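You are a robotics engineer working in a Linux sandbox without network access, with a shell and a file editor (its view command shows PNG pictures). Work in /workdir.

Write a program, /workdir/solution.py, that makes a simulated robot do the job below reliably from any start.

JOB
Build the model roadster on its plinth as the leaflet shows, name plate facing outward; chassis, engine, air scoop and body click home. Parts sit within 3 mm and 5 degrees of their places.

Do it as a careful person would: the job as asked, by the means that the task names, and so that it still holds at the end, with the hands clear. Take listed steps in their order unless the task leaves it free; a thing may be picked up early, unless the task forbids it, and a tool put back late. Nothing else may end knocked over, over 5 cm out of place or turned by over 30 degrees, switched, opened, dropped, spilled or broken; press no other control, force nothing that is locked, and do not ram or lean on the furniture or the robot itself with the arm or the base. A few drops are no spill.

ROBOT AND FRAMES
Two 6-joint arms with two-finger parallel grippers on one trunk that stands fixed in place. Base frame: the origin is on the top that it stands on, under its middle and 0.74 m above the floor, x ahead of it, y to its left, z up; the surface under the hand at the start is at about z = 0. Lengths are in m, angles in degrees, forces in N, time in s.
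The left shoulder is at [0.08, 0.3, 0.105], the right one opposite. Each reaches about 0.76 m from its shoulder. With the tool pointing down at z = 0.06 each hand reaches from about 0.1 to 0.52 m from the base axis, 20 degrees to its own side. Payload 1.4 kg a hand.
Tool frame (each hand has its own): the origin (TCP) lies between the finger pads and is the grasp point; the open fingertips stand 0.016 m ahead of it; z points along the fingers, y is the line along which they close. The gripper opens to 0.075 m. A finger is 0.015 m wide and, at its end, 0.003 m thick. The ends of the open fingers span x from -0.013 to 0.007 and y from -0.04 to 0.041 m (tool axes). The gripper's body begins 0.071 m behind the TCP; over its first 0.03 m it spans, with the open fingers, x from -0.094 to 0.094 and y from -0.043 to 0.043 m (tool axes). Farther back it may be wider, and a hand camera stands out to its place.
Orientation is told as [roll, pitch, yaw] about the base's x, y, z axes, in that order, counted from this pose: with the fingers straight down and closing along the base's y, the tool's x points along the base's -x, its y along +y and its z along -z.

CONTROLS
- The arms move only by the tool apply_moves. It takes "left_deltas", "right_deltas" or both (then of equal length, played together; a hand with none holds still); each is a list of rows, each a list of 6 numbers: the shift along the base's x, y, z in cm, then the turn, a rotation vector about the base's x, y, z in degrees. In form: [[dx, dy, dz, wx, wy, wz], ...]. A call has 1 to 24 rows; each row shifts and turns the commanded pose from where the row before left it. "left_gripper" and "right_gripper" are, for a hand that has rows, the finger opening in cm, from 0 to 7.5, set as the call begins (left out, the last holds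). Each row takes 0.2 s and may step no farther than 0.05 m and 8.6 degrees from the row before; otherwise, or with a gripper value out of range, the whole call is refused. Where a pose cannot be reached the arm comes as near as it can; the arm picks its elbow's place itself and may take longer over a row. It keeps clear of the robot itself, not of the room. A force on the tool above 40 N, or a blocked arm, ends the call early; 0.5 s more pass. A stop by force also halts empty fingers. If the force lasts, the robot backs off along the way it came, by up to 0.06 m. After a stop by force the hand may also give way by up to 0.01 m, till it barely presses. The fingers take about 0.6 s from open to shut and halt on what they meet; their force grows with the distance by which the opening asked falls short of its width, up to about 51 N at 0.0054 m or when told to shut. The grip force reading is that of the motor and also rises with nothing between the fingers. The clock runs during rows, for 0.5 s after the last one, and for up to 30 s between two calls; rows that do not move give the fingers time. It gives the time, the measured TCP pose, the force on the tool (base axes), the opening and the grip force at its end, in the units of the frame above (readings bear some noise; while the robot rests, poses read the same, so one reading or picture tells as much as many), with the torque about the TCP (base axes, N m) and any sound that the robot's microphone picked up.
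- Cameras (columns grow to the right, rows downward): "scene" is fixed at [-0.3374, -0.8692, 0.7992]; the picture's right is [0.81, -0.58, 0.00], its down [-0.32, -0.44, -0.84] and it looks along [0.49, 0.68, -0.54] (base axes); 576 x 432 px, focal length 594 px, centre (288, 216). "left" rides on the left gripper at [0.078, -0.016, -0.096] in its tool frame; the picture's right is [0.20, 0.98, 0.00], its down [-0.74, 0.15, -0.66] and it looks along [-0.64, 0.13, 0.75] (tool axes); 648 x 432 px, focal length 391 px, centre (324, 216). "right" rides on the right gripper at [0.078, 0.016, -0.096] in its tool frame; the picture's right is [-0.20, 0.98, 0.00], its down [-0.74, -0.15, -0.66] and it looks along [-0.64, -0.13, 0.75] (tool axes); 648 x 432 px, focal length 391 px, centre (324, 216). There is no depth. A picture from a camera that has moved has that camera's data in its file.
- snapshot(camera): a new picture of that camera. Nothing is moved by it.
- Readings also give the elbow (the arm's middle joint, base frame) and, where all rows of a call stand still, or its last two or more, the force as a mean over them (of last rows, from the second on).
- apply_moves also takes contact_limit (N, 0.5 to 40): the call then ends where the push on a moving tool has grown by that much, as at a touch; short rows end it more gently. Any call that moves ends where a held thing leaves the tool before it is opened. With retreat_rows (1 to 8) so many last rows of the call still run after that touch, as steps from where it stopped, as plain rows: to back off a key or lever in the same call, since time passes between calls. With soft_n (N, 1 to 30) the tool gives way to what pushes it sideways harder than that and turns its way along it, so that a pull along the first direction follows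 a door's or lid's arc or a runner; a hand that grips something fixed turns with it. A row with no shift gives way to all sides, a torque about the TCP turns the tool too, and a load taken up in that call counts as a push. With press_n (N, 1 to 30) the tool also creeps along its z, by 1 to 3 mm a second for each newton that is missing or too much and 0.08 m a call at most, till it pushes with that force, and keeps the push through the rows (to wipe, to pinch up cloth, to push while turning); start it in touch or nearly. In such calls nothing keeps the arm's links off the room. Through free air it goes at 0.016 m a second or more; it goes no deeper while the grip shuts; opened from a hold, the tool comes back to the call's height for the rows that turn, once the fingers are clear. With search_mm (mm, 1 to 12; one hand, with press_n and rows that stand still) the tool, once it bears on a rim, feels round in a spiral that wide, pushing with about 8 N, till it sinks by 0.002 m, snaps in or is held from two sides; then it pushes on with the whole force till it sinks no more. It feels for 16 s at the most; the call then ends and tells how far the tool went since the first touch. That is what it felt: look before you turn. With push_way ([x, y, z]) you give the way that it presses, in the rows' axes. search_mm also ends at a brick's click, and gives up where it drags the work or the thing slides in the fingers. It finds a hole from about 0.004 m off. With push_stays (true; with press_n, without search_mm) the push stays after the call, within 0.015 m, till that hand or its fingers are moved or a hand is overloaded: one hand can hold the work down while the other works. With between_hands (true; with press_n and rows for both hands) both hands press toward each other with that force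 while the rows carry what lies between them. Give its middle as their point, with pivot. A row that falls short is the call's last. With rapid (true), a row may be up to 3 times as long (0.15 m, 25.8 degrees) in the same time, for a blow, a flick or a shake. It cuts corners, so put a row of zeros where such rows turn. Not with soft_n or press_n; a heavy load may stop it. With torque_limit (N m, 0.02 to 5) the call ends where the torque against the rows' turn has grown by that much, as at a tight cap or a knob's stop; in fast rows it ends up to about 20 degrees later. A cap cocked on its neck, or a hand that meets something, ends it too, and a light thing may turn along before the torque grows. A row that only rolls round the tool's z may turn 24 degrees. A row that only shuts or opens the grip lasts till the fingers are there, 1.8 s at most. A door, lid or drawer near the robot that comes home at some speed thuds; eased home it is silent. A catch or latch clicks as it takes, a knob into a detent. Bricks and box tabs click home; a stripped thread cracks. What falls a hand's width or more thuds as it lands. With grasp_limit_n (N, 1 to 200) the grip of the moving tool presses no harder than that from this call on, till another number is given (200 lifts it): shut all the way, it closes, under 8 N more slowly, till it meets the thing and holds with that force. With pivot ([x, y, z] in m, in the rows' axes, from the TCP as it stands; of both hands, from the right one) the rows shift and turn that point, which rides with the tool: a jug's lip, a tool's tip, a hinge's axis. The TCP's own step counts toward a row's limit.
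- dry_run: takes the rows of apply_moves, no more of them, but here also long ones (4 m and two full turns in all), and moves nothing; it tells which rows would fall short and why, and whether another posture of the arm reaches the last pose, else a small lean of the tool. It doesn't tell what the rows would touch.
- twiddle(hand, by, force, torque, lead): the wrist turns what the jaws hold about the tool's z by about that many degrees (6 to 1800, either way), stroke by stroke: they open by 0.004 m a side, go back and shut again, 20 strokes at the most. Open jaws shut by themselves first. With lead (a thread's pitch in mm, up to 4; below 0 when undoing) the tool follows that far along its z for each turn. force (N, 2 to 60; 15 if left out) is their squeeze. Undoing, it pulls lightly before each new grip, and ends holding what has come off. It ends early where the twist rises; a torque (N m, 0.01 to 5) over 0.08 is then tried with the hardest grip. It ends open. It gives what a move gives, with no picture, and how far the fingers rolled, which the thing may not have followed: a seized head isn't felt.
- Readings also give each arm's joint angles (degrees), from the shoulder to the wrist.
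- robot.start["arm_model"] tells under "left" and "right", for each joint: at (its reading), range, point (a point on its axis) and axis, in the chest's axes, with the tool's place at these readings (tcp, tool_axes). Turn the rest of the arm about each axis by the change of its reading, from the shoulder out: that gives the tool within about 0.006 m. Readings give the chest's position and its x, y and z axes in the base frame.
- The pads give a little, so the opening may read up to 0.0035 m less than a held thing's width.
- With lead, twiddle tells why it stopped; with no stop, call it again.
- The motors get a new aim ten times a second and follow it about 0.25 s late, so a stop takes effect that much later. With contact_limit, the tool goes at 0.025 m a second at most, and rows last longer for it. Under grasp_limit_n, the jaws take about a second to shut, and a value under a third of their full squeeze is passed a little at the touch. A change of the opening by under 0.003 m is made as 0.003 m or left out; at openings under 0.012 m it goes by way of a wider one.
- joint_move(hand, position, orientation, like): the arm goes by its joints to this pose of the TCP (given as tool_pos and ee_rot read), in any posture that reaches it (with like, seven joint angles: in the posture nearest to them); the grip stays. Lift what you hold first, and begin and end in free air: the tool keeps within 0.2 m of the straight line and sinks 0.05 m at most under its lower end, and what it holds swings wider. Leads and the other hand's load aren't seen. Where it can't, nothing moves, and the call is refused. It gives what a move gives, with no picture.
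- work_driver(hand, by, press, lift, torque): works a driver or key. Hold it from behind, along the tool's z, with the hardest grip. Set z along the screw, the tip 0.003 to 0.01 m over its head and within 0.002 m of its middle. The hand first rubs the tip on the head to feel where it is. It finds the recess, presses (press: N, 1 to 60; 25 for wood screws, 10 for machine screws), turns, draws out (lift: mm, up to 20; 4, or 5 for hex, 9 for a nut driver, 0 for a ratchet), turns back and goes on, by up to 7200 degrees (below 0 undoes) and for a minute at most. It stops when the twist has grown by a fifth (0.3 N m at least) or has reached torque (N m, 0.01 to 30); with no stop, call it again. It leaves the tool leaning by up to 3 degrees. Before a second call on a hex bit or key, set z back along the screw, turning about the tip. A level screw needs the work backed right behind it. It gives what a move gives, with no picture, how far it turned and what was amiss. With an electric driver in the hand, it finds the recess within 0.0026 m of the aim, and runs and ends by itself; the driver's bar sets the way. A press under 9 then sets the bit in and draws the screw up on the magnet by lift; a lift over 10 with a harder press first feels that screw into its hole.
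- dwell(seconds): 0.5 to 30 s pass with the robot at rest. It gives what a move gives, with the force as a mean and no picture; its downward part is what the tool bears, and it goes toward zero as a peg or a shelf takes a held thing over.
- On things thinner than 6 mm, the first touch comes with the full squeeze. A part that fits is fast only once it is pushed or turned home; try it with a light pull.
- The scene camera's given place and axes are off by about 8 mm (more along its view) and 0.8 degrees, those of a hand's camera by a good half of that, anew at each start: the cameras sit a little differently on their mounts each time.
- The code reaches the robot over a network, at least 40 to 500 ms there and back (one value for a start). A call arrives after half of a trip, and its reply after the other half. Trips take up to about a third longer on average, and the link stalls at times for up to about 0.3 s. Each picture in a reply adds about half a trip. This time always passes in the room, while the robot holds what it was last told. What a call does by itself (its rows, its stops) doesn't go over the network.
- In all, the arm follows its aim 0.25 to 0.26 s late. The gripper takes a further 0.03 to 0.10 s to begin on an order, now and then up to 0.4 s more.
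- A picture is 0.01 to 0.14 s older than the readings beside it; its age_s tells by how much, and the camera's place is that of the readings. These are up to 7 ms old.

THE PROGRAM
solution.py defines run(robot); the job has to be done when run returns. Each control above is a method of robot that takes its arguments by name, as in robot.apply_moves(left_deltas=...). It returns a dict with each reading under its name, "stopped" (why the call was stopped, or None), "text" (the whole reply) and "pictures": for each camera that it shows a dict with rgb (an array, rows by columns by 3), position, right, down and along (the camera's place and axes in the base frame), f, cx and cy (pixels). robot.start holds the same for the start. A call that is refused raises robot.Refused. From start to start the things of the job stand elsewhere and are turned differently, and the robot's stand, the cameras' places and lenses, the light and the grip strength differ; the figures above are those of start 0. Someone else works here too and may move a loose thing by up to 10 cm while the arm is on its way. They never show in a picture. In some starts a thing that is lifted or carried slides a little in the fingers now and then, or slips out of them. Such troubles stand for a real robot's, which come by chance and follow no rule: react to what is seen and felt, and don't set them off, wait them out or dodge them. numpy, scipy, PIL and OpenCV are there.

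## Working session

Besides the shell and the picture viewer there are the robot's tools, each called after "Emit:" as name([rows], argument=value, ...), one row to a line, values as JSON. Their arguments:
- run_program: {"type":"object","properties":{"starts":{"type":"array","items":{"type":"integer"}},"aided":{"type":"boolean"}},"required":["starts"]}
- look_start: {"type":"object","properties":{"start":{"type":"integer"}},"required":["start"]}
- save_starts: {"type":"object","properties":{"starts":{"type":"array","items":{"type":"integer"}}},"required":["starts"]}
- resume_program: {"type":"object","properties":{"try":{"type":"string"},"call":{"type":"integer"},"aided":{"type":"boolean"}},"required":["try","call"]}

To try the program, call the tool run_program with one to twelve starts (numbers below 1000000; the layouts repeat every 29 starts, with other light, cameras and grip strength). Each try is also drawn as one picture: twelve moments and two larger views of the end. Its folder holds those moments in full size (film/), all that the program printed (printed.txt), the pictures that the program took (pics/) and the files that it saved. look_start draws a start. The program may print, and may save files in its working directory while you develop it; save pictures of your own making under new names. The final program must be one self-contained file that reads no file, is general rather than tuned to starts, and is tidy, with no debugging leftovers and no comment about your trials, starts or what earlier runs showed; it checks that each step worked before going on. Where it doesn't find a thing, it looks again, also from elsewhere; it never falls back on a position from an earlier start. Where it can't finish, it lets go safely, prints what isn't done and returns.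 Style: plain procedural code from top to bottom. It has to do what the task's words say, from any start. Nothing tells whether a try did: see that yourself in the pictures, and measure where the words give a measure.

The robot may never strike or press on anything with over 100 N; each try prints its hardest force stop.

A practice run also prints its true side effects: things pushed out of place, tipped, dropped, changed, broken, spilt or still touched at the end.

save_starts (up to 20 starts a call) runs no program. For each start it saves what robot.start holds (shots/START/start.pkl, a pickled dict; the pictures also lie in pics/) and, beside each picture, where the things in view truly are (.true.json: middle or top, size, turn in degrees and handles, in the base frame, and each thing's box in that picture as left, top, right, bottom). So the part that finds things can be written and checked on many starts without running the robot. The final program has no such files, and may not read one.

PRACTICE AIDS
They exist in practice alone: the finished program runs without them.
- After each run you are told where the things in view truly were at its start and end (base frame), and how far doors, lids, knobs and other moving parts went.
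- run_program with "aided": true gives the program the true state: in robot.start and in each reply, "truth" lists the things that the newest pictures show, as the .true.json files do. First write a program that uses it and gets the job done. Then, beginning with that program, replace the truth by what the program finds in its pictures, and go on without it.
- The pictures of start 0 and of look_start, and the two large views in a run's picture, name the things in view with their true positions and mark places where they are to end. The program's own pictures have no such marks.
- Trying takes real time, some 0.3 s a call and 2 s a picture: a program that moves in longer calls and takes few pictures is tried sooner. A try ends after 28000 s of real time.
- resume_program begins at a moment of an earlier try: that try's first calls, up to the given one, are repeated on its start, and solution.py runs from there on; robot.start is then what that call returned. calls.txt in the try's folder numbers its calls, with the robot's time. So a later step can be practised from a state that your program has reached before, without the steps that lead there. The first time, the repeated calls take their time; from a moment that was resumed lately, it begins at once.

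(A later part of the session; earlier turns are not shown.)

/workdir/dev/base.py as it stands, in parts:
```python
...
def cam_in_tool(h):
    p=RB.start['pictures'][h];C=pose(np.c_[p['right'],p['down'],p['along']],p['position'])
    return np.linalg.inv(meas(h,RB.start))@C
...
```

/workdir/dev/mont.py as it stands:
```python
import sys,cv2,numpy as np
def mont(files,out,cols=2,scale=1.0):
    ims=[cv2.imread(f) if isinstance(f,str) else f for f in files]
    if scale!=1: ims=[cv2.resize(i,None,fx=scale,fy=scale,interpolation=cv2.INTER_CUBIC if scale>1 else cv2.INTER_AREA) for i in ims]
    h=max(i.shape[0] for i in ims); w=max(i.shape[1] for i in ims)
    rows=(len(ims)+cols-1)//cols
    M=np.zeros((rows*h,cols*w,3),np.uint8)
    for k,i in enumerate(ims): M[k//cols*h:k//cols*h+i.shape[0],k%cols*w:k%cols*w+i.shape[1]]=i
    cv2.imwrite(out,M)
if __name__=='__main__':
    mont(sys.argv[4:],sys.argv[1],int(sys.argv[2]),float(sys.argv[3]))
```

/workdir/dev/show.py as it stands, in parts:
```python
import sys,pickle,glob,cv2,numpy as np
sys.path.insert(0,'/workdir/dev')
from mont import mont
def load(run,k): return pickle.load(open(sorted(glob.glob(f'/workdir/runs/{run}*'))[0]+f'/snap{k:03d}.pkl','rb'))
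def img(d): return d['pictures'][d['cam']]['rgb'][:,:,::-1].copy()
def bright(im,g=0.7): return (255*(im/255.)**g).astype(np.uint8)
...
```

View /tmp/m.png

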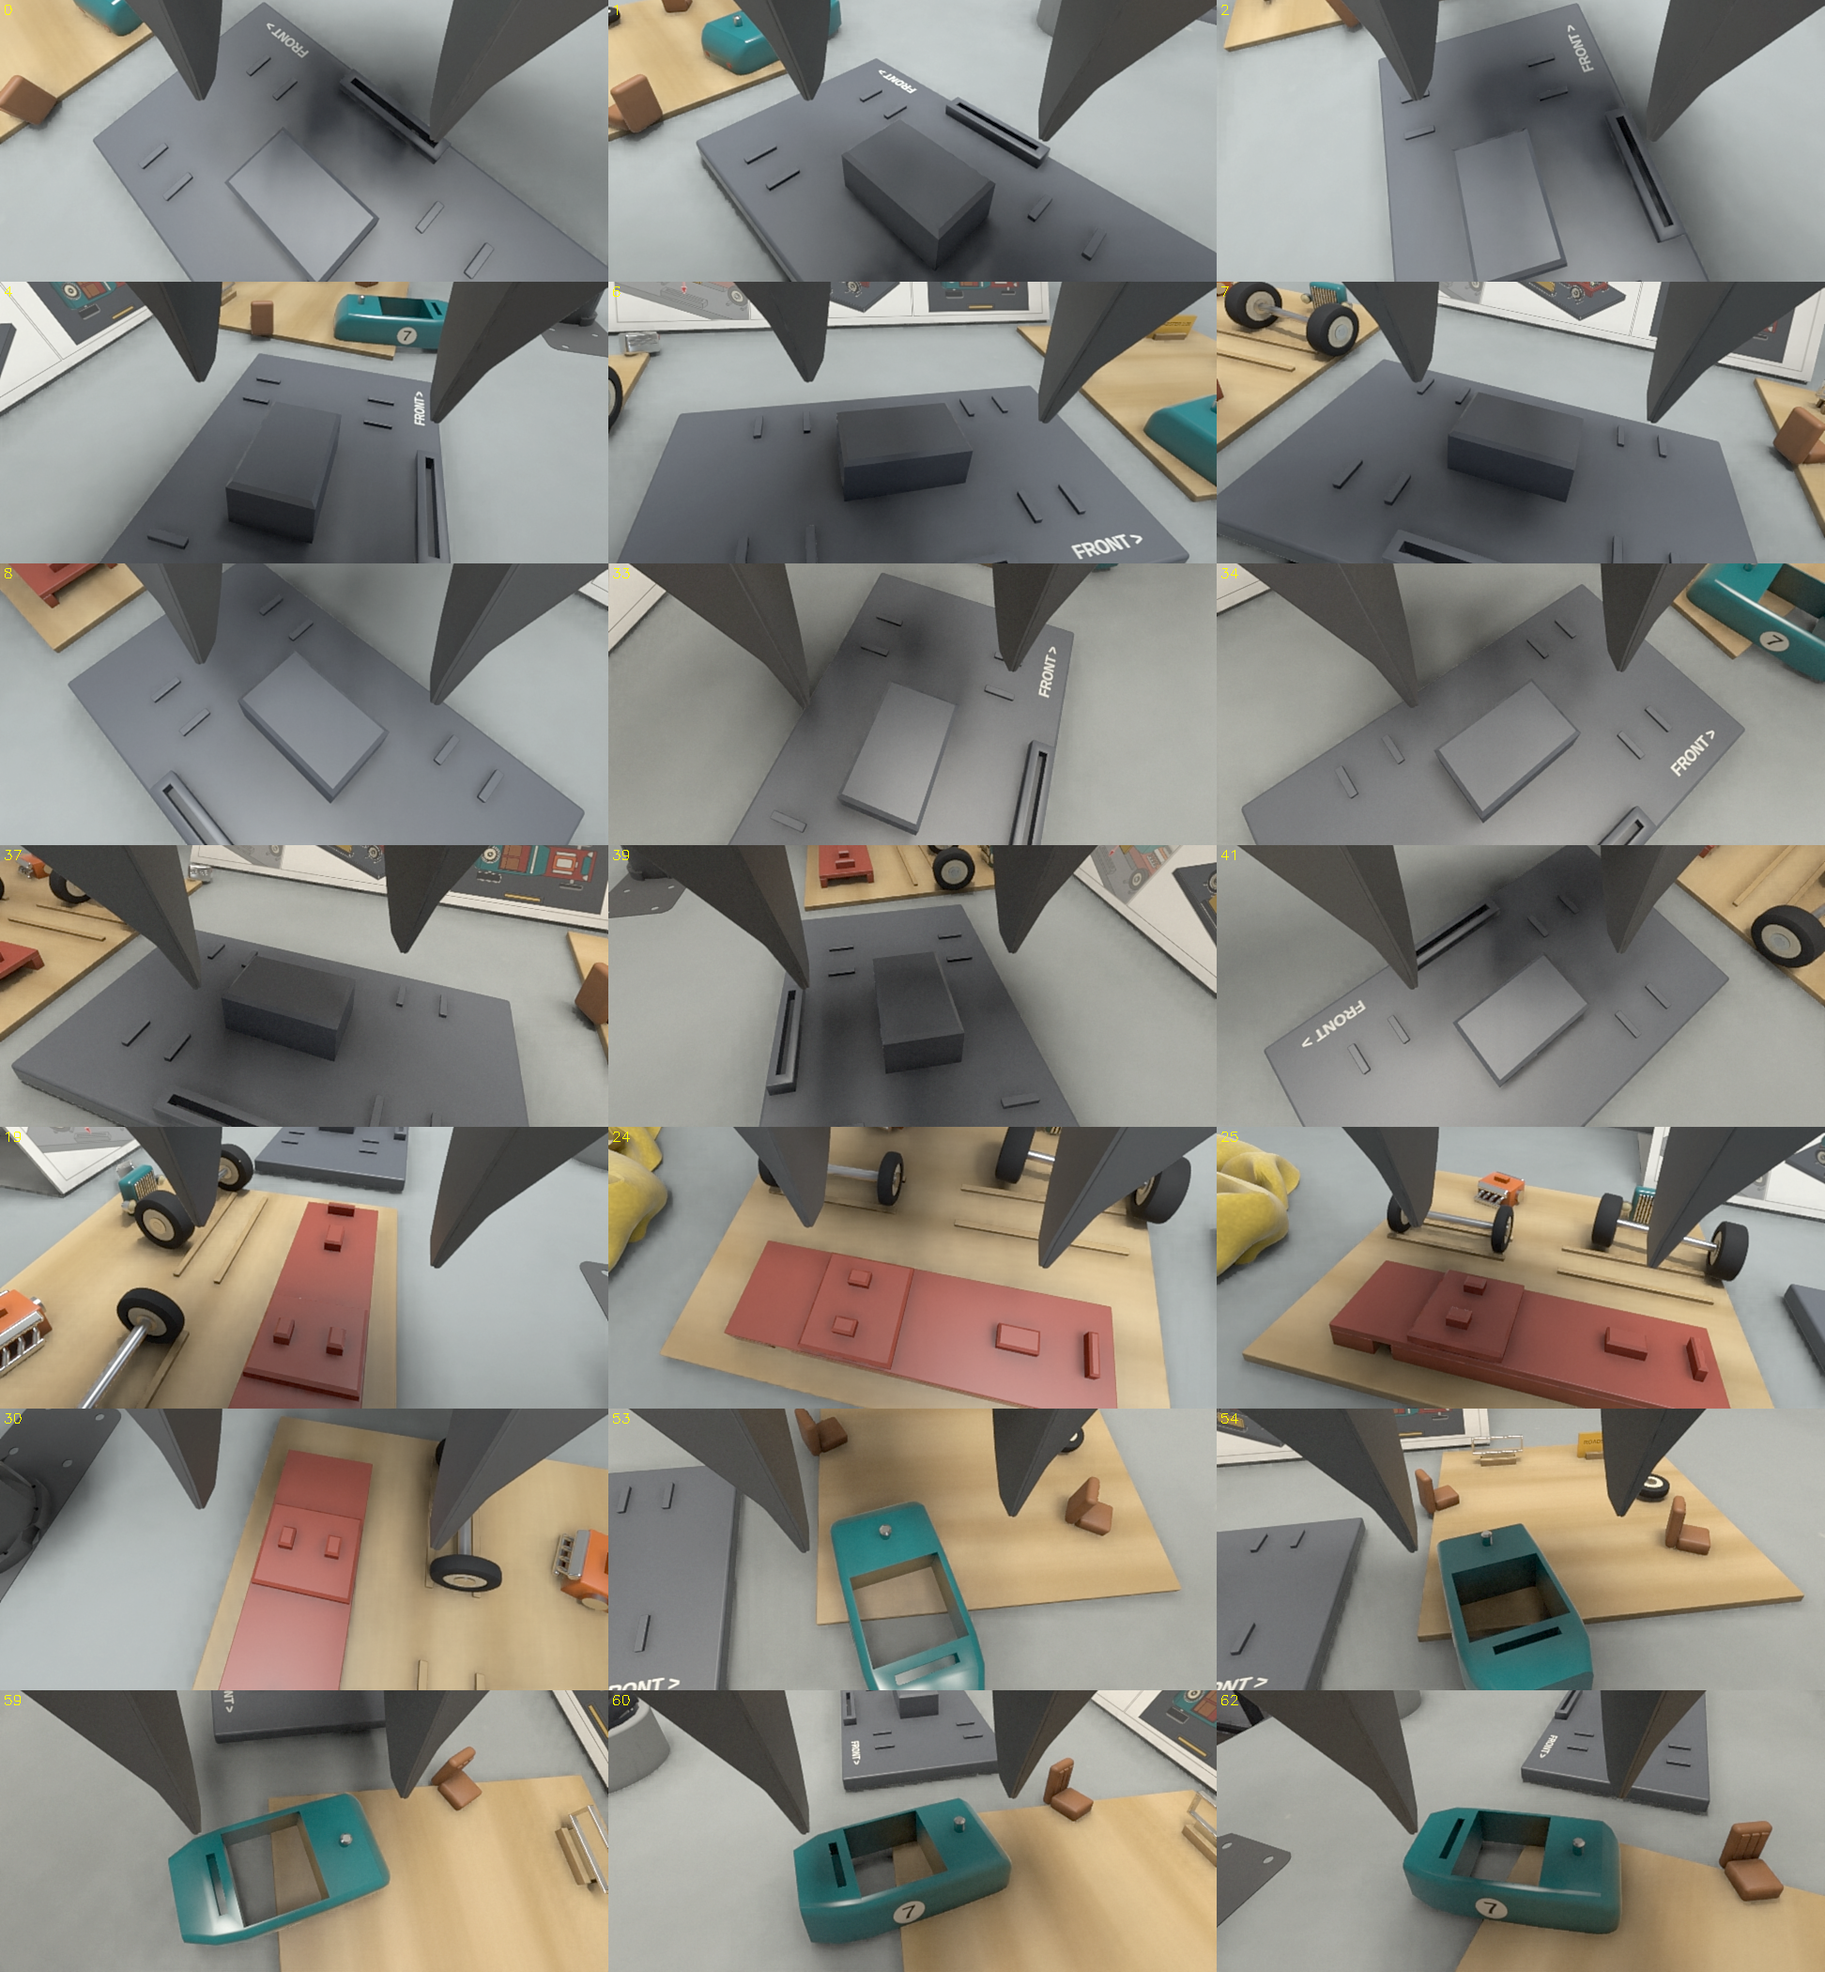

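```bash
mkdir -p /workdir/src; cd /workdir; cat > src/10_geom.py <<'E'
import cv2
import numpy as np
from scipy.spatial import ConvexHull
from scipy.spatial.transform import Rotation

MM = 0.001
DEG = np.pi / 180
UP = np.array([0.0, 0.0, 1.0])


# ---------------------------------------------------------------- poses

def unit(v):
    v = np.asarray(v, float)
    return v / np.maximum(np.linalg.norm(v, axis=-1, keepdims=True), 1e-12)


def turn(vector):
    """Rotation matrix of a rotation vector."""
    return cv2.Rodrigues(np.asarray(vector, float))[0]


def turn_of(R):
    """Rotation vector of a rotation matrix."""
    return Rotation.from_matrix(R).as_rotvec()


def rx(a):
    return turn([a, 0, 0])


def ry(a):
    return turn([0, a, 0])


def rz(a):
    return turn([0, 0, a])


def pose(R=np.eye(3), p=(0, 0, 0)):
    T = np.eye(4)
    T[:3, :3], T[:3, 3] = R, p
    return T


def inv(T):
    return pose(T[:3, :3].T, -T[:3, :3].T @ T[:3, 3])


def carry(T, points):
    return np.asarray(points) @ T[:3, :3].T + T[:3, 3]


def shifted(T, by):
    return pose(T[:3, :3], T[:3, 3] + by)


def nudged(T, step):
    """T shifted by step[:3] and turned about its own origin by step[3:], both in the outer frame's axes."""
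    return pose(turn(step[3:]) @ T[:3, :3], T[:3, 3] + step[:3])


def between(A, B):
    """The step that nudges A into B."""
    return np.r_[B[:3, 3] - A[:3, 3], turn_of(B[:3, :3] @ A[:3, :3].T)]


def apart(A, B):
    """Distance and angle between two poses."""
    step = between(A, B)
    return np.linalg.norm(step[:3]), np.linalg.norm(step[3:])


def heading(T):
    return np.arctan2(T[1, 0], T[0, 0])


# ---------------------------------------------------------------- shapes (sizes in mm)

def block(x, y, z, chamfer=0.0):
    """Corners of a box, its top edges chamfered."""
    c = chamfer
    corners = [(a, b, h) for a in x for b in y for h in (z[0], z[1] - c)]
    if c:
        corners += [(a, b, z[1]) for a in (x[0] + c, x[1] - c) for b in (y[0] + c, y[1] - c)]
    return np.array(corners, float)


def rounded(corners, radius):
    """A convex shape grown by a radius all round."""
    ways = unit([(a, b, c) for a in (-1, 0, 1) for b in (-1, 0, 1) for c in (-1, 0, 1) if a or b or c])
    return (np.asarray(corners, float)[:, None] + radius * ways).reshape(-1, 3)


def cushion(x, y, z, radius):
    """A box with all its edges rounded."""
    return rounded(block(*[(a + radius, b - radius) for a, b in (x, y, z)]), radius)


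def lathe(profile, axis, at=(0, 0, 0), sides=16):
    """A turned shape; the profile lists (place along the axis, radius)."""
    a = (np.arange(sides) + 0.5) * 2 * np.pi / sides
    grow = 2 / (1 + np.cos(np.pi / sides))
    rings = [np.c_[np.full(sides, h), grow * r * np.cos(a), grow * r * np.sin(a)] for h, r in profile]
    return np.roll(np.vstack(rings), axis, axis=1) + at


def both(half):
    return (-half, half)


def around(middle, half):
    return (middle - half, middle + half)


def facets(points):
    """Planes of a convex hull, and its edges as (corner, corner, plane, plane)."""
    hull = ConvexHull(points)
    scaled = hull.equations * [1, 1, 1, 50]
    same = (np.abs(scaled[:, None] - scaled).max(2) < 1e-4).argmax(1)
    kept, index = np.unique(same, return_inverse=True)
    edges = [(*np.delete(hull.simplices[i], k), index[i], index[j])
             for i, others in enumerate(hull.neighbors) for k, j in enumerate(others) if index[i] < index[j]]
    return hull.equations[kept], np.array(edges), hull


def depth_in(model, points):
    """How far each point lies outside each piece (negative inside)."""
    return np.maximum.reduceat(points @ model["planes"][:, :3].T + model["planes"][:, 3], model["first"], axis=1)


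def build(pieces, spacing=1.0):
    """Model of convex pieces, each (corners, paint, kind); kind is sharp, smooth, hole or mark.

    It holds the pieces' planes, points along their edges and painted spots on their faces.
    """
    rng = np.random.default_rng(0)
    planes, first, lines, spots = [], [], [], []
    for k, (corners, paint, kind) in enumerate(pieces):
        corners = corners * MM
        eq, edges, hull = facets(corners)
        first.append(sum(map(len, planes)))
        planes.append(eq)
        for a, b, f, g in edges:
            way = corners[b] - corners[a]
            share = np.linalg.norm(way) / (spacing * MM)
            count = max(1, round(share))
            crease = kind != "smooth" and eq[f, :3] @ eq[g, :3] < 0.8
            for t in (np.arange(count) + 0.5) / count:
                lines.append([*(corners[a] + t * way), *unit(way), *eq[f, :3], *eq[g, :3],
                              crease, share / count, k, a, b, t])
        corner = corners[hull.simplices]
        area = np.linalg.norm(np.cross(corner[:, 1] - corner[:, 0], corner[:, 2] - corner[:, 0]), axis=1) / 2
        count = int(area.sum() / (1.6 * spacing * MM) ** 2) + 1
        face = np.searchsorted(np.cumsum(area) / area.sum(), (np.arange(count) + 0.5) / count)
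        where = np.einsum("ij,ijk->ik", rng.dirichlet([1, 1, 1], count), corner[face])
        spots.append(np.c_[where, hull.equations[face, :3] * (-1 if kind == "hole" else 1), np.full(count, k)])
    lines, spots = np.array(lines), np.vstack(spots)
    hole = np.array([kind == "hole" for _, _, kind in pieces])
    model = {"planes": np.vstack(planes).astype(np.float32), "first": np.array(first), "hole": hole,
             "paints": np.array([paint for _, paint, _ in pieces])}

    def exposed(points, piece, slack):
        depth = depth_in(model, points)
        depth[np.arange(len(points)), piece] = 1
        solid, void = depth[:, ~hole].min(1), depth[:, hole].min(1, initial=1)
        return (void > -slack) & np.where(hole[piece], solid < 0.3 * MM, solid > -slack)

    lines = lines[exposed(lines[:, :3], lines[:, 14].astype(int), 0.05 * MM)]
    spots = spots[exposed(spots[:, :3] + 0.1 * MM * spots[:, 3:6] * np.where(hole[spots[:, 6].astype(int)], -1, -0)[:, None]
                          + 0.1 * MM * spots[:, 3:6] * (~hole[spots[:, 6].astype(int)])[:, None], spots[:, 6].astype(int), 0.02 * MM)]
    corners = np.vstack([c for c, _, kind in pieces if kind != "hole"]) * MM
    middle = (corners.min(0) + corners.max(0)) / 2
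    model.update(edge=lines[:, :3], way=lines[:, 3:6], left=lines[:, 6:9], right=lines[:, 9:12],
                 crease=lines[:, 12] > 0, length=lines[:, 13] * spacing * MM, piece=lines[:, 14].astype(int), source=lines[:, 15:],
                 spot=spots[:, :3], normal=spots[:, 3:6], paint=model["paints"][spots[:, 6].astype(int)],
                 corners=corners[ConvexHull(corners).vertices], middle=middle,
                 radius=np.linalg.norm(corners - middle, axis=1).max())
    return model


def hidden_by(model, T, points, eye):
    """Which points the model at pose T hides from the eye."""
    back = inv(T)
    points, eye = carry(back, points), carry(back, eye)
    way = unit(eye - points)
    near = np.linalg.norm(np.cross(model["middle"] - points, way), axis=1) < model["radius"]
    hidden = np.zeros(len(points), bool)
    if not near.any():
        return hidden
    planes, first, hole = model["planes"], model["first"], model["hole"]
    grown = np.repeat(np.where(hole, 0.15 * MM, -0.12 * MM), np.diff(np.r_[first, len(planes)]))
    height = points[near].astype(np.float32) @ planes[:, :3].T + (planes[:, 3] - grown).astype(np.float32)
    slope = way[near].astype(np.float32) @ planes[:, :3].T
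    slope[np.abs(slope) < 1e-7] = 1e-7
    t = -height / slope
    enter = np.maximum(np.maximum.reduceat(np.where(slope < 0, t, -1), first, axis=1), 0)
    leave = np.minimum.reduceat(np.where(slope > 0, t, 9), first, axis=1)
    blocked = (leave > enter)[:, ~hole]
    for k in np.flatnonzero(hole):
        blocked &= ~((enter[:, [k]] <= enter[:, ~hole]) & (leave[:, [k]] >= leave[:, ~hole]))
    hidden[near] = blocked.any(1)
    return hidden
E
cat > src/30_fit.py <<'E'


# ---------------------------------------------------------------- fitting shapes to pictures

def project(picture, points):
    """Pixels and depths of points."""
    local = carry(inv(picture["pose"]), points)
    depth = np.maximum(local[..., 2], 0.01)
    return local[..., :2] / depth[..., None] * picture["f"] + picture["centre"], depth


def sight(picture, pixels):
    """Directions of the rays through pixels."""
    flat = (np.asarray(pixels, float) - picture["centre"]) / picture["f"]
    return unit(np.concatenate([flat, np.ones_like(flat[..., :1])], -1) @ picture["pose"][:3, :3].T)


def on_level(picture, pixels, z):
    """Where the rays through pixels meet the level z."""
    eye, ray = picture["pose"][:3, 3], sight(picture, pixels)
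    return eye + ray * ((z - eye[2]) / np.minimum(ray[..., 2], -1e-3))[..., None]


def sample(image, pixels):
    """Image values at pixels given as rows by columns by 2."""
    pixels = np.asarray(pixels, np.float32)
    return cv2.remap(image, pixels[..., 0], pixels[..., 1], cv2.INTER_LINEAR, borderMode=cv2.BORDER_REPLICATE)


def in_view(picture, points):
    """Which points fall inside the picture and beside the gripper."""
    pixels, depth = project(picture, points)
    rows, columns = picture["free"].shape
    u, v = np.rint(pixels[:, 0].clip(0, columns - 1)).astype(int), np.rint(pixels[:, 1].clip(0, rows - 1)).astype(int)
    return picture["free"][v, u] & (depth > 0.03)


def unhidden(picture, points, things):
    seen = in_view(picture, points)
    for model, T in things:
        index = np.flatnonzero(seen)
        seen[index] = ~hidden_by(model, T, points[index], picture["pose"][:3, 3])
    return seen


def outline(picture, model, T, things, most=900):
    """Indices of the model's edge points that show in the picture."""
    to_eye = unit(carry(inv(T), picture["pose"][:3, 3]) - model["edge"])
    left, right = (to_eye * model["left"]).sum(1), (to_eye * model["right"]).sum(1)
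    hollow = model["hole"][model["piece"]]
    shows = (left * right < 0) | model["crease"] & (hollow | (np.minimum(left, right) > 0.05))
    index = np.flatnonzero(shows & (np.abs((to_eye * model["way"]).sum(1)) < 0.97))
    index = index[in_view(picture, carry(T, model["edge"][index]))]
    index = index[np.linspace(0, len(index) - 1, min(most, len(index))).astype(int)]
    return index[unhidden(picture, carry(T, model["edge"][index]), things)]


def edge_profile(picture, points, ways, reach):
    """Edge strength across each edge point, with the offsets in pixels and the directions across."""
    pixels, _ = project(picture, points)
    along = unit(project(picture, points + ways * MM)[0] - pixels)
    across = np.c_[-along[:, 1], along[:, 0]]
    offsets = np.arange(-reach - 1, reach + 1.1, 0.5)
    grid = pixels[:, None] + offsets[:, None] * across[:, None]
    tone = sum(sample(picture["tone"], grid + s * along[:, None]) for s in (-1.3, 0, 1.3)) / 3
    return np.linalg.norm(tone[:, 2:] - tone[:, :-2], axis=2), offsets[1:-1], across, pixels


def match_edges(picture, points, ways, spread):
    """For each edge point the offset to the picture's edge nearby, and the weight of that match."""
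    strength, offsets, across, pixels = edge_profile(picture, points, ways, int(2.5 * spread + 2))
    before, middle, after = strength[:, :-2], strength[:, 1:-1], strength[:, 2:]
    peak = (middle >= before) & (middle > after)
    place = offsets[1:-1] + 0.25 * (before - after) / np.minimum(before + after - 2 * middle, -1e-6)
    clear = np.maximum(middle - picture["grain"], 0)
    likely = peak * clear / (clear + 4) * np.exp(-0.5 * (np.where(peak, place, 0) / spread) ** 2)
    likely = likely ** 2
    total = likely.sum(1)
    offset = (likely * np.where(peak, place, 0)).sum(1) / np.maximum(total, 1e-9)
    return offset, np.sqrt(likely.max(1)), across, pixels


def pixel_gain(picture, points, across):
    """Pixels moved across an edge for each metre that its point moves."""
    R = picture["pose"][:3, :3]
    local = carry(inv(picture["pose"]), points)
    gain = np.c_[across, -(across * local[:, :2]).sum(1) / local[:, 2]] * picture["f"] / local[:, [2]]
    return gain @ R.T


def belief(shift, angle):
    """Weights that hold a pose to within so many mm and degrees along and about the axes."""
    return np.diag(1 / np.r_[np.broadcast_to(shift, 3) * MM, np.broadcast_to(angle, 3) * DEG] ** 2)


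def fit(group, T, pictures, others=(), weights=belief(20, 20), expected=None, spreads=(6, 3, 1.5, 1), most=900):
    """Lay a rigid group of (model, pose within the group) on the edges in the pictures.

    Returns the pose, the share of its edges that were found, and how firmly they hold it.
    """
    expected = T if expected is None else expected
    found, firmness = 0.0, np.zeros((6, 6))
    for spread in spreads:
        things = [(model, T @ L) for model, L in group] + list(others)
        views = []
        for picture in pictures:
            picked = [(model, L, outline(picture, model, T @ L, things, most)) for model, L in group]
            points = np.vstack([carry(L, model["edge"][i]) for model, L, i in picked])
            ways = np.vstack([model["way"][i] @ L[:3, :3].T for model, L, i in picked])
            if len(points) > 5:
                views.append((picture, points, ways))
        if not views:
            return T, 0.0, firmness
        for _ in range(4):
            firmness, pull, matched = np.zeros((6, 6)), np.zeros(6), []
            for picture, local, ways in views:
                points = carry(T, local)
                offset, weight, across, _ = match_edges(picture, points, ways @ T[:3, :3].T, spread)
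                gain = pixel_gain(picture, points, across)
                J = np.c_[gain, np.cross(points - T[:3, 3], gain)]
                matched.append(weight)
                weight = weight / (4 + spread ** 2)
                firmness += J.T @ (J * weight[:, None])
                pull += J.T @ (weight * offset)
            step = np.linalg.solve(firmness + weights, 1.3 * pull + weights @ between(T, expected))
            T = nudged(T, step)
            found = np.concatenate(matched).mean()
            if np.abs(step[:3]).max() < 0.02 * MM * spread and np.abs(step[3:]).max() < 0.05 * DEG * spread:
                break
    return T, found, firmness
E
cat > dev/lib.py <<'E'
import sys,pickle,glob,os
sys.path.insert(0,'/workdir/dev')
for f in sorted(glob.glob('/workdir/src/*.py')): exec(compile(open(f).read(),f,'exec'))
from mont import mont
np.set_printoptions(precision=3,suppress=True,linewidth=200)
def rundir(run): return sorted(glob.glob(f'/workdir/runs/{run}*'))[0]
def load(run,k): return pickle.load(open(rundir(run)+f'/snap{k:03d}.pkl','rb'))
def nsnap(run): return len(glob.glob(rundir(run)+'/snap*.pkl'))
def mkpic(d,cam=None):
    cam=cam or d['cam'];p=d['pictures'][cam]
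    R=Rotation.from_matrix(np.c_[p['right'],p['down'],p['along']]).as_matrix()
    rgb=p['rgb'];tone=cv2.GaussianBlur((np.sqrt(rgb/255.)*255).astype(np.float32),(0,0),0.6)
    free=np.zeros(rgb.shape[:2],bool);free[3:-3,3:-3]=True
    if cam!='scene':
        m=np.zeros(rgb.shape[:2],np.uint8)
        polys=[[(195,140),(245,160),(275,432),(0,432),(0,380)],[(410,105),(460,110),(648,290),(648,432),(460,432)],[(0,360),(648,360),(648,432),(0,432)]]
        for q in polys: cv2.fillPoly(m,[np.array(q)],1)
        if cam=='left': m=m[:,::-1]
        free&=m==0
    return dict(pose=pose(R,p['position']),f=p['f'],centre=np.array([p['cx']-.5,p['cy']-.5]),rgb=rgb,tone=tone,free=free,grain=1.0,cam=cam,d=d)
def truth(d,name):
    return [t for t in d['truth'] if t['name']==name]
def overlay(pic,things,scale=2,crop=True,pad=15,rot=True,others=(),text=None):
    im=(255*(pic['rgb'][:,:,::-1]/255.)**.7).astype(np.uint8)
    P=[project(pic,carry(T,m['edge'][outline(pic,m,T,list(things)+list(others),3000)]))[0] for m,T in things]
    A=np.vstack(P) if P else np.zeros((0,2))
    x0=y0=0
    if crop and len(A):
        x0,y0=np.maximum(A.min(0)-pad,0).astype(int);x1,y1=(A.max(0)+pad).astype(int);im=im[y0:y1,x0:x1]
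    if scale>20: scale=scale/max(im.shape[:2])
    im=cv2.resize(im,None,fx=scale,fy=scale,interpolation=cv2.INTER_CUBIC)
    cols=[(0,255,0),(255,0,255),(0,255,255),(255,255,0),(0,0,255),(255,128,0)]
    for k,p in enumerate(P):
        for u,v in ((p-[x0,y0]+.5)*scale-.5): cv2.circle(im,(int(round(u*16)),int(round(v*16))),10 if scale>2.5 else 4,cols[k%6],-1,cv2.LINE_8 if scale<=2.5 else cv2.LINE_AA,4)
    if rot and pic['cam']!='scene': im=cv2.rotate(im,cv2.ROTATE_180)
    if text is not None: cv2.putText(im,str(text),(3,15),0,.5,(0,0,0),3);cv2.putText(im,str(text),(3,15),0,.5,(0,255,255))
    return im
def rectify(pic,T,xr,yr,res=6,grid=10):
    # plane z=0 of T, ranges in mm
    xs=np.arange(xr[0],xr[1],1/res);ys=np.arange(yr[1],yr[0],-1/res)
    X,Y=np.meshgrid(xs,ys);P=carry(T,np.stack([X,Y,0*X],-1)*MM)
    im=sample(np.ascontiguousarray(pic['rgb'][:,:,::-1]),project(pic,P)[0]);im=(255*(im/255.)**.7).astype(np.uint8)
    for x in range(int(np.ceil(xr[0]/grid))*grid,int(xr[1]),grid):
        u=int((x-xr[0])*res);im[::4,u]=(0,255,255);cv2.putText(im,str(x),(u+1,10),0,.35,(0,255,0))
    for y in range(int(np.ceil(yr[0]/grid))*grid+grid*(yr[0]%grid==0),int(yr[1]),grid):
        v=int((yr[1]-y)*res);im[v,::4]=(0,255,255);cv2.putText(im,str(y),(1,v-1),0,.35,(0,255,0))
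    return im
E
cat > dev/p1.py <<'E'
from lib import *
M=build([(block(both(115),both(67.5),(0,12)),'slate','sharp')],2)
L=[]
for k in (8,34,41,33):
    d=load('007_start24',k);pic=mkpic(d);t=truth(d,'model plinth')[0]
    T0=pose(rz(t['yaw']*DEG),[*t['centre'][:2],0])
    T,s,F=fit([(M,np.eye(4))],T0,[pic],spreads=(16,10,6,3,1.5,1))
    print(k,s,between(T0,T)/np.r_[[MM]*3,[DEG]*3])
    L.append(rectify(pic,T@pose(p=[0,0,.012]),(-120,120),(-72,72),4))
mont(L,'/tmp/m.png',2)
E
cd dev; python3 p1.py
```

```text
8 0.8238557163552385 [-1.627  0.138 15.377 -0.146  2.964 -3.331]
34 0.8045252924481583 [-1.787  7.343  4.416  2.589  1.499 -2.18 ]
41 0.5546419334950556 [-10.547  -2.357  -8.26    7.916  -2.81   -1.613]
33 0.7466020320515543 [ 1.807  7.374 -0.538 -1.563  3.559 -3.692]
```

View /tmp/m.png

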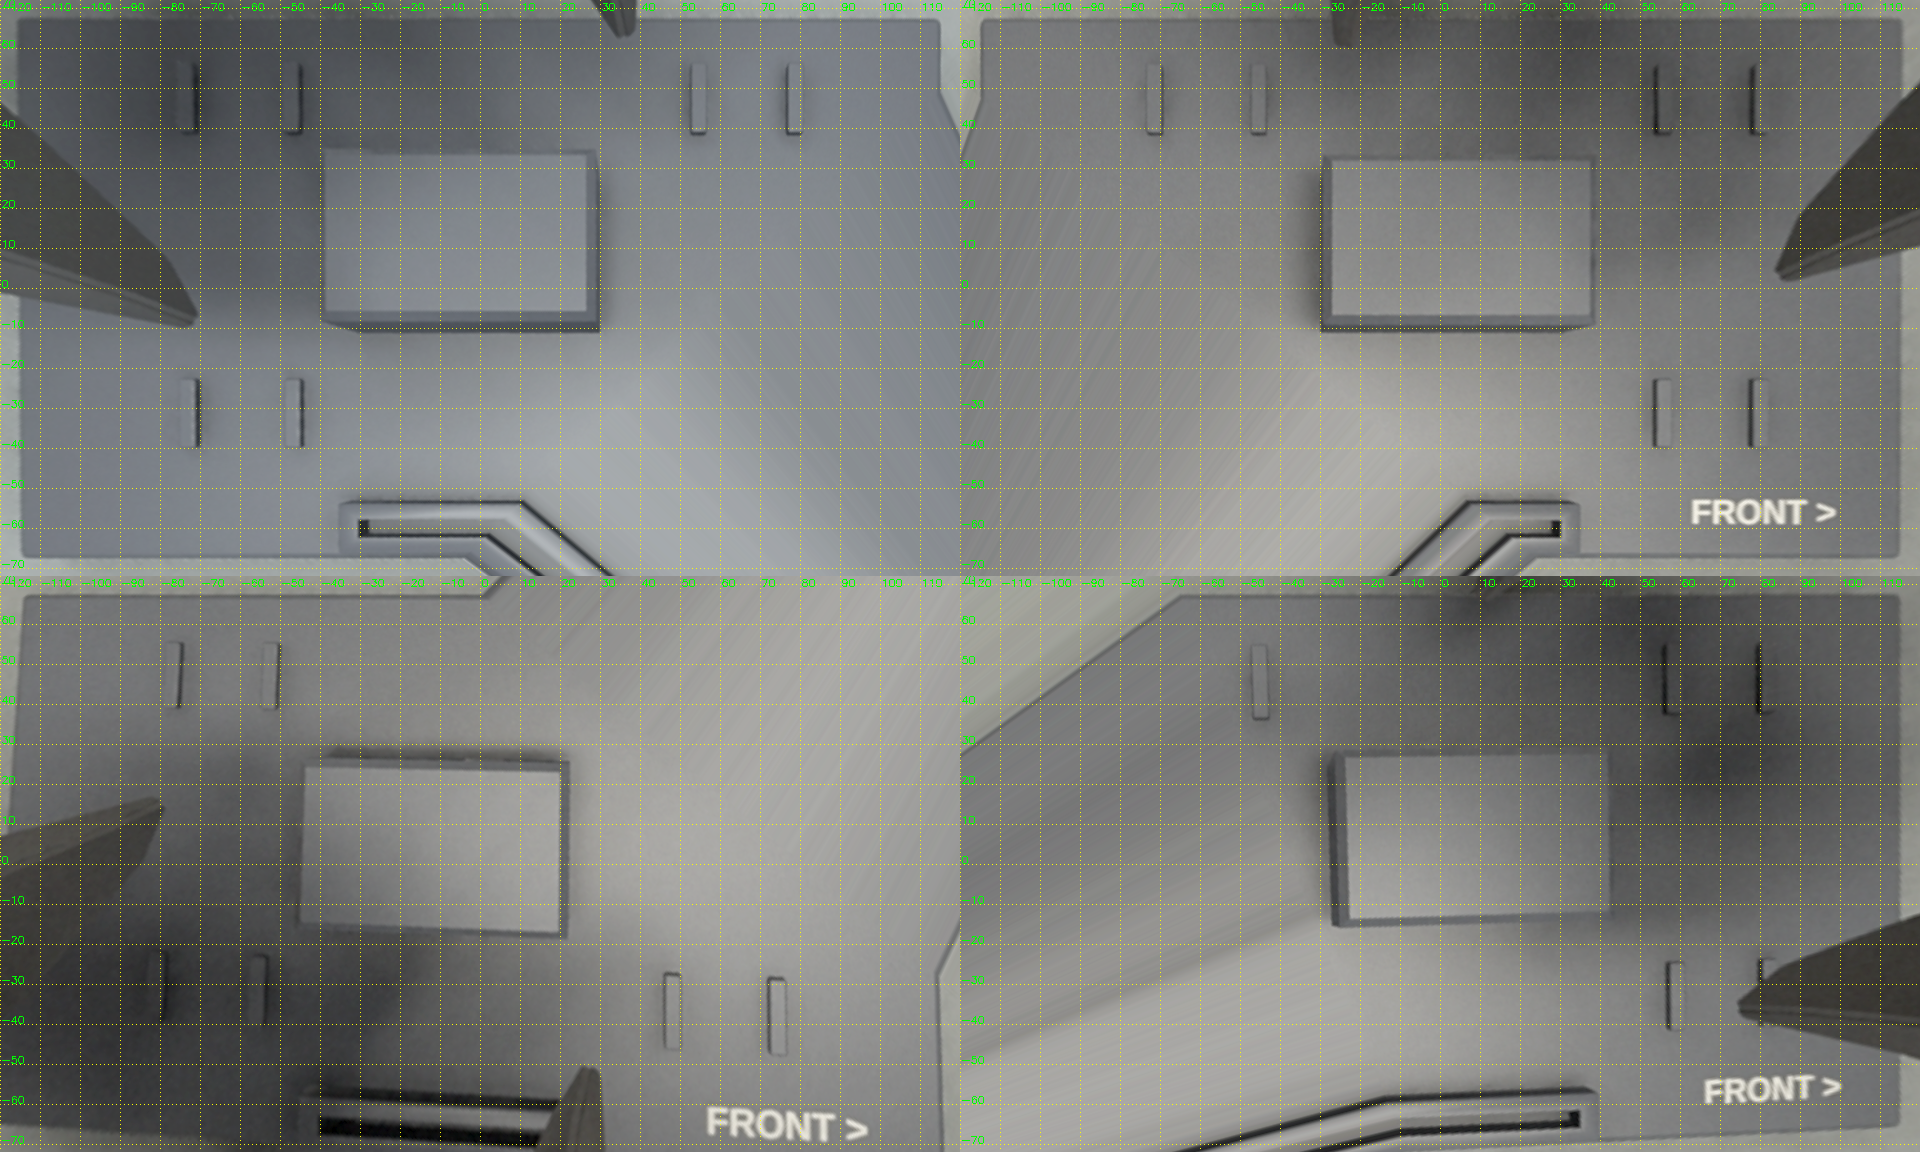

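```bash
cd /workdir; cat > dev/shapefit.py <<'E'
from lib import *
def shapefit(make,p,free,views,spacing=1,rounds=(2.5,1.5,1.2,1,1,1),prior=1.0,W=belief(10,6),minscore=.35):
    """views: list of dict(pic,T,[others],[T0]); updates p and views in place"""
    p0=dict(p)
    for sp in rounds:
        pcs=make(p);M=build(pcs,spacing);src=M['source'];a=src[:,0].astype(int);b=src[:,1].astype(int);t=src[:,2:]
        off=np.cumsum([0]+[len(c[0]) for c in pcs])[M['piece']]
        V0=np.vstack([c[0] for c in pcs]);dE=[]
        for k in free:
            q=dict(p);q[k]+=.01;dV=(np.vstack([c[0] for c in make(q)])-V0)/.01*MM
            dE.append(dV[off+a]*(1-t)+dV[off+b]*t)
        dE=np.array(dE);n=len(free)
        H=np.eye(n)/prior**2;g=np.array([p0[k]-p[k] for k in free])/prior**2
        for v in views:
            pic=v['pic'];oth=v.get('others',[])
            v['T'],v['s'],_=fit([(M,np.eye(4))],v['T'],[pic],oth,W,v.setdefault('T0',v['T']),(sp,),2500)
            if v['s']<minscore: continue
            T=v['T'];i=outline(pic,M,T,[(M,T)]+oth,2500);P=carry(T,M['edge'][i])
            o,w,ac,_=match_edges(pic,P,M['way'][i]@T[:3,:3].T,sp);G=pixel_gain(pic,P,ac)
            J=np.c_[G,np.cross(P-T[:3,3],G)];K=np.einsum('kij,ij->ik',dE[:,i],G@T[:3,:3]);w=w/5
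            A=J.T@(J*w[:,None])+W;B=J.T@(K*w[:,None]);Ai=np.linalg.inv(A)
            H+=K.T@(K*w[:,None])-B.T@Ai@B;g+=K.T@(w*o)-B.T@Ai@(J.T@(w*o)+W@between(T,v['T0']))
        s=1.3*np.linalg.solve(H,g)
        for k,d in zip(free,s): p[k]+=d
    sd=np.sqrt(np.diag(np.linalg.inv(H)))
    print(' '.join(f'{k}={p[k]:.2f}({e:.2f})' for k,e in zip(free,sd)))
    print('scores',np.round([v['s'] for v in views],2))
    return build(make(p),spacing)
def coarse(M,T0,pic,others=(),shifts=(0,),W=belief(15,5),sp=(10,6,3,1.5,1)):
    best=None;R=pic['pose'][:3,:3]
    for a in shifts:
      for b in shifts:
        T,s,_=fit([(M,np.eye(4))],shifted(T0,R@[a*MM,b*MM,0]),[pic],others,W,T0,sp,400)
        if best is None or s>best[1]: best=(T,s)
    return best
def true_pose(t,mid):
    R=rz(t['yaw']*DEG);return pose(R,np.array(t['centre'])-R@np.array(mid)*MM)
E
cat > dev/p2.py <<'E'
from shapefit import *
p=dict(h=12,bx=30,bw=18.5,by=8,bc=2,bh=38,fx=66.5,fg=12,rx=-59.5,rg=13.5,cw=2,ch=2,cy=39,cl=8.5,sy=-59,sx=32.5,sw=6.5,sh=7,ix=27.5,iw=2.5,r=.7)
def make(p):
    g=type('P',(),p);h=g.h
    L=[(block(both(115),both(67.5),(0,h),g.r),'slate','smooth'),(block(both(g.bx),around(g.by,g.bw),(h,g.bh),g.bc),'slate','sharp')]
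    L[0]=(block(both(115-g.r),both(67.5-g.r),(0,h)),'slate','sharp')
    for x in (g.fx-g.fg,g.fx+g.fg,g.rx-g.rg,g.rx+g.rg):
        for y in (g.by-g.cy,g.by+g.cy): L.append((block(around(x,g.cw),around(y,g.cl),(h,h+g.ch)),'slate','sharp'))
    L+=[(block(both(g.sx),around(g.sy,g.sw),(h,h+g.sh)),'slate','sharp'),(block(both(g.ix),around(g.sy,g.iw),(h,h+g.sh)),'black','hole')]
    return L
M=build(make(p),2);views=[]
for run in('007_start24','007_start18'):
  for k in range(nsnap(run)):
    d=load(run,k)
    if d['tag']!='model plinth': continue
    pic=mkpic(d);T0=true_pose(truth(d,'model plinth')[0],[0,0,19])
    T,s=coarse(M,T0,pic,shifts=(-10,0,10))
    views.append(dict(pic=pic,T=T,T0=T0,k=k,run=run))
M=shapefit(make,p,[k for k in p if k not in('r',)],views,2,rounds=(3,2,2,1.5,1.2,1,1,1))
for v in views: print(v['run'],v['k'],v['pic']['cam'],round(v['s'],2),between(v['T0'],v['T'])/np.r_[[MM]*3,[DEG]*3])
mont([overlay(v['pic'],[(M,v['T'])],1.5,False,text=v['k']) for v in views[0:24:4]],'/tmp/m.png',2)
pickle.dump([(v['run'],v['k'],v['T'],v['T0'],v['s']) for v in views],open('plinthviews.pkl','wb'))
E
cd dev; time python3 p2.py
```

```text
h=12.24(0.14) bx=30.04(0.03) bw=18.73(0.02) by=7.56(0.03) bc=1.99(0.02) bh=36.16(0.15) fx=66.17(0.04) fg=11.85(0.03) rx=-58.16(0.04) rg=12.89(0.03) cw=1.59(0.02) ch=0.15(0.05) cy=38.59(0.04) cl=8.28(0.04) sy=-58.55(0.03) sx=31.83(0.06) sw=5.85(0.02) sh=7.89(0.06) ix=27.28(0.09) iw=2.16(0.02)
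scores [0.74 0.67 0.73 0.72 0.74 0.66 0.68 0.67 0.72 0.68 0.75 0.74 0.76 0.71 0.68 0.67 0.73 0.75 0.74 0.68 0.66 0.68 0.69 0.76 0.72 0.68 0.7  0.69 0.69 0.68 0.72 0.72 0.78 0.77 0.69 0.53 0.47 0.72 0.74
 0.73 0.76 0.69 0.8  0.77 0.75 0.74 0.73 0.75 0.73 0.81 0.76 0.75 0.75 0.74 0.72 0.74 0.71 0.73]
007_start24 0 left 0.74 [ 4.23  12.631 13.85   2.741  2.422 -3.605]
007_start24 1 left 0.67 [ 4.974 12.635 11.912  0.203  2.241 -3.201]
007_start24 2 left 0.73 [ 1.442 13.263 16.428  2.533  2.949 -3.599]
007_start24 3 left 0.72 [ 1.651 14.084 11.072  0.535  1.819 -3.414]
007_start24 4 left 0.74 [-2.906 13.677  9.304  1.069  1.804 -3.715]
007_start24 5 left 0.66 [-4.975 11.279  7.851  1.537  1.63  -3.873]
007_start24 6 left 0.68 [-6.722  9.034  8.154  2.337  1.962 -3.658]
007_start24 7 left 0.67 [-5.73   5.551  9.1    2.436  2.321 -3.693]
007_start24 8 left 0.72 [-1.81   0.025 16.558 -0.157  2.648 -3.29 ]
007_start24 9 left 0.68 [-3.785  2.532 10.546  2.444  2.871 -3.462]
007_start24 10 left 0.75 [ 0.764  0.694 13.922  0.053  2.246 -3.28 ]
007_start24 11 left 0.74 [-5.877 12.774 10.294  0.102  2.291 -3.598]
007_start24 12 left 0.76 [-8.732 13.367  7.789  0.98   1.747 -3.663]
007_start24 13 left 0.71 [-9.004 12.345  5.729  1.711  1.812 -3.747]
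007_start24 14 left 0.68 [-7.838 10.547  6.027  2.722  1.803 -3.656]
007_start24 15 left 0.67 [-5.175  7.019  8.336  2.613  2.116 -3.678]
007_start24 16 left 0.73 [-0.165  2.13  14.313  0.241  1.947 -3.395]
007_start24 33 right 0.75 [-0.761  6.471  6.314  2.617  1.242 -2.101]
007_start24 34 right 0.74 [-1.891  7.492  5.657  2.532  1.258 -2.266]
007_start24 35 right 0.68 [-2.691  4.732  1.369  2.42   1.445 -2.341]
007_start24 36 right 0.66 [-2.085  7.567  2.048  2.898  1.622 -1.948]
007_start24 37 right 0.68 [-2.831  8.894  3.321  2.925  1.832 -1.666]
007_start24 38 right 0.69 [-4.113 10.313  3.799  3.181  1.859 -1.526]
007_start24 39 right 0.76 [-6.045 10.046  4.56   2.982  2.129 -1.712]
007_start24 40 right 0.72 [-7.018  8.606  5.385  2.761  1.887 -1.929]
007_start24 41 right 0.68 [-10.848   4.03   -1.616   2.38    2.204  -2.171]
007_start24 42 right 0.7 [-8.123  6.24   4.629  2.252  2.123 -2.358]
007_start24 43 right 0.69 [-6.54   9.38   0.575  2.747  1.879 -1.861]
007_start24 44 right 0.69 [-5.993 11.178  2.506  2.684  2.081 -1.709]
007_start24 45 right 0.68 [-5.752 12.556  5.17   2.99   2.155 -1.568]
007_start24 46 right 0.72 [-5.843 12.855  7.153  2.949  1.866 -1.783]
007_start24 47 right 0.72 [-5.487 12.347  7.456  2.773  1.866 -2.026]
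007_start18 0 left 0.78 [ -3.905 -12.814   8.935  -3.022  -1.305   1.52 ]
007_start18 1 left 0.77 [ -4.436 -12.205   6.378  -2.811  -1.235   1.605]
007_start18 2 left 0.69 [-0.07  -7.672  8.638 -1.865 -1.171  1.717]
007_start18 3 left 0.53 [-0.96  -7.422 10.242 -3.667 -1.702  1.127]
007_start18 4 left 0.47 [-0.869 -9.357 11.134 -3.895 -2.108  1.291]
007_start18 5 left 0.72 [ -0.1   -13.136  11.045  -2.329  -1.719   1.464]
007_start18 6 left 0.74 [ -0.205 -14.075  10.362  -2.437  -1.631   1.401]
007_start18 7 left 0.73 [  0.156 -14.692   9.289  -2.579  -1.687   1.413]
007_start18 8 left 0.76 [ 3.091 -5.959  8.539 -1.377 -1.31   1.6  ]
007_start18 9 left 0.69 [ -0.537 -12.861   7.623  -2.08   -1.432   1.446]
007_start18 10 left 0.8 [ 4.753 -5.936 10.668 -1.606 -1.238  1.847]
007_start18 11 left 0.77 [ -1.325 -16.308   9.901  -3.     -1.672   1.42 ]
007_start18 12 left 0.75 [ 5.21  -8.914 11.731 -1.927 -1.784  1.98 ]
007_start18 13 left 0.74 [  2.966 -11.614  13.006  -2.084  -1.452   1.317]
007_start18 14 left 0.73 [  2.22  -13.731  13.621  -2.595  -1.408   1.615]
007_start18 15 left 0.75 [ -0.684 -16.936  11.904  -2.681  -1.236   1.364]
007_start18 16 left 0.73 [ -1.282 -17.634   9.083  -2.947  -1.15    1.516]
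007_start18 17 left 0.81 [ 5.941 -7.544 10.115 -1.625 -1.388  1.637]
007_start18 34 right 0.76 [-3.261 13.44  13.321  1.019 -1.108  0.468]
007_start18 35 right 0.75 [-11.154   9.122  10.511   1.456  -1.089   0.517]
007_start18 36 right 0.75 [-8.081  1.904  9.825  1.073 -1.152  0.386]
007_start18 37 right 0.74 [-3.241 -2.229 10.652  1.218 -1.31   0.158]
007_start18 38 right 0.72 [ 2.233 -3.541  9.704  1.391 -1.24   0.152]
007_start18 39 right 0.74 [-8.432  4.1   11.781  1.172 -1.036  0.345]
007_start18 40 right 0.71 [-2.168 -1.06  11.535  1.144 -1.196  0.366]
007_start18 41 right 0.73 [ 4.404 -3.337 10.073  1.19  -1.151  0.263]
real	1m4.495s
user	1m4.778s
sys	0m0.638s
```

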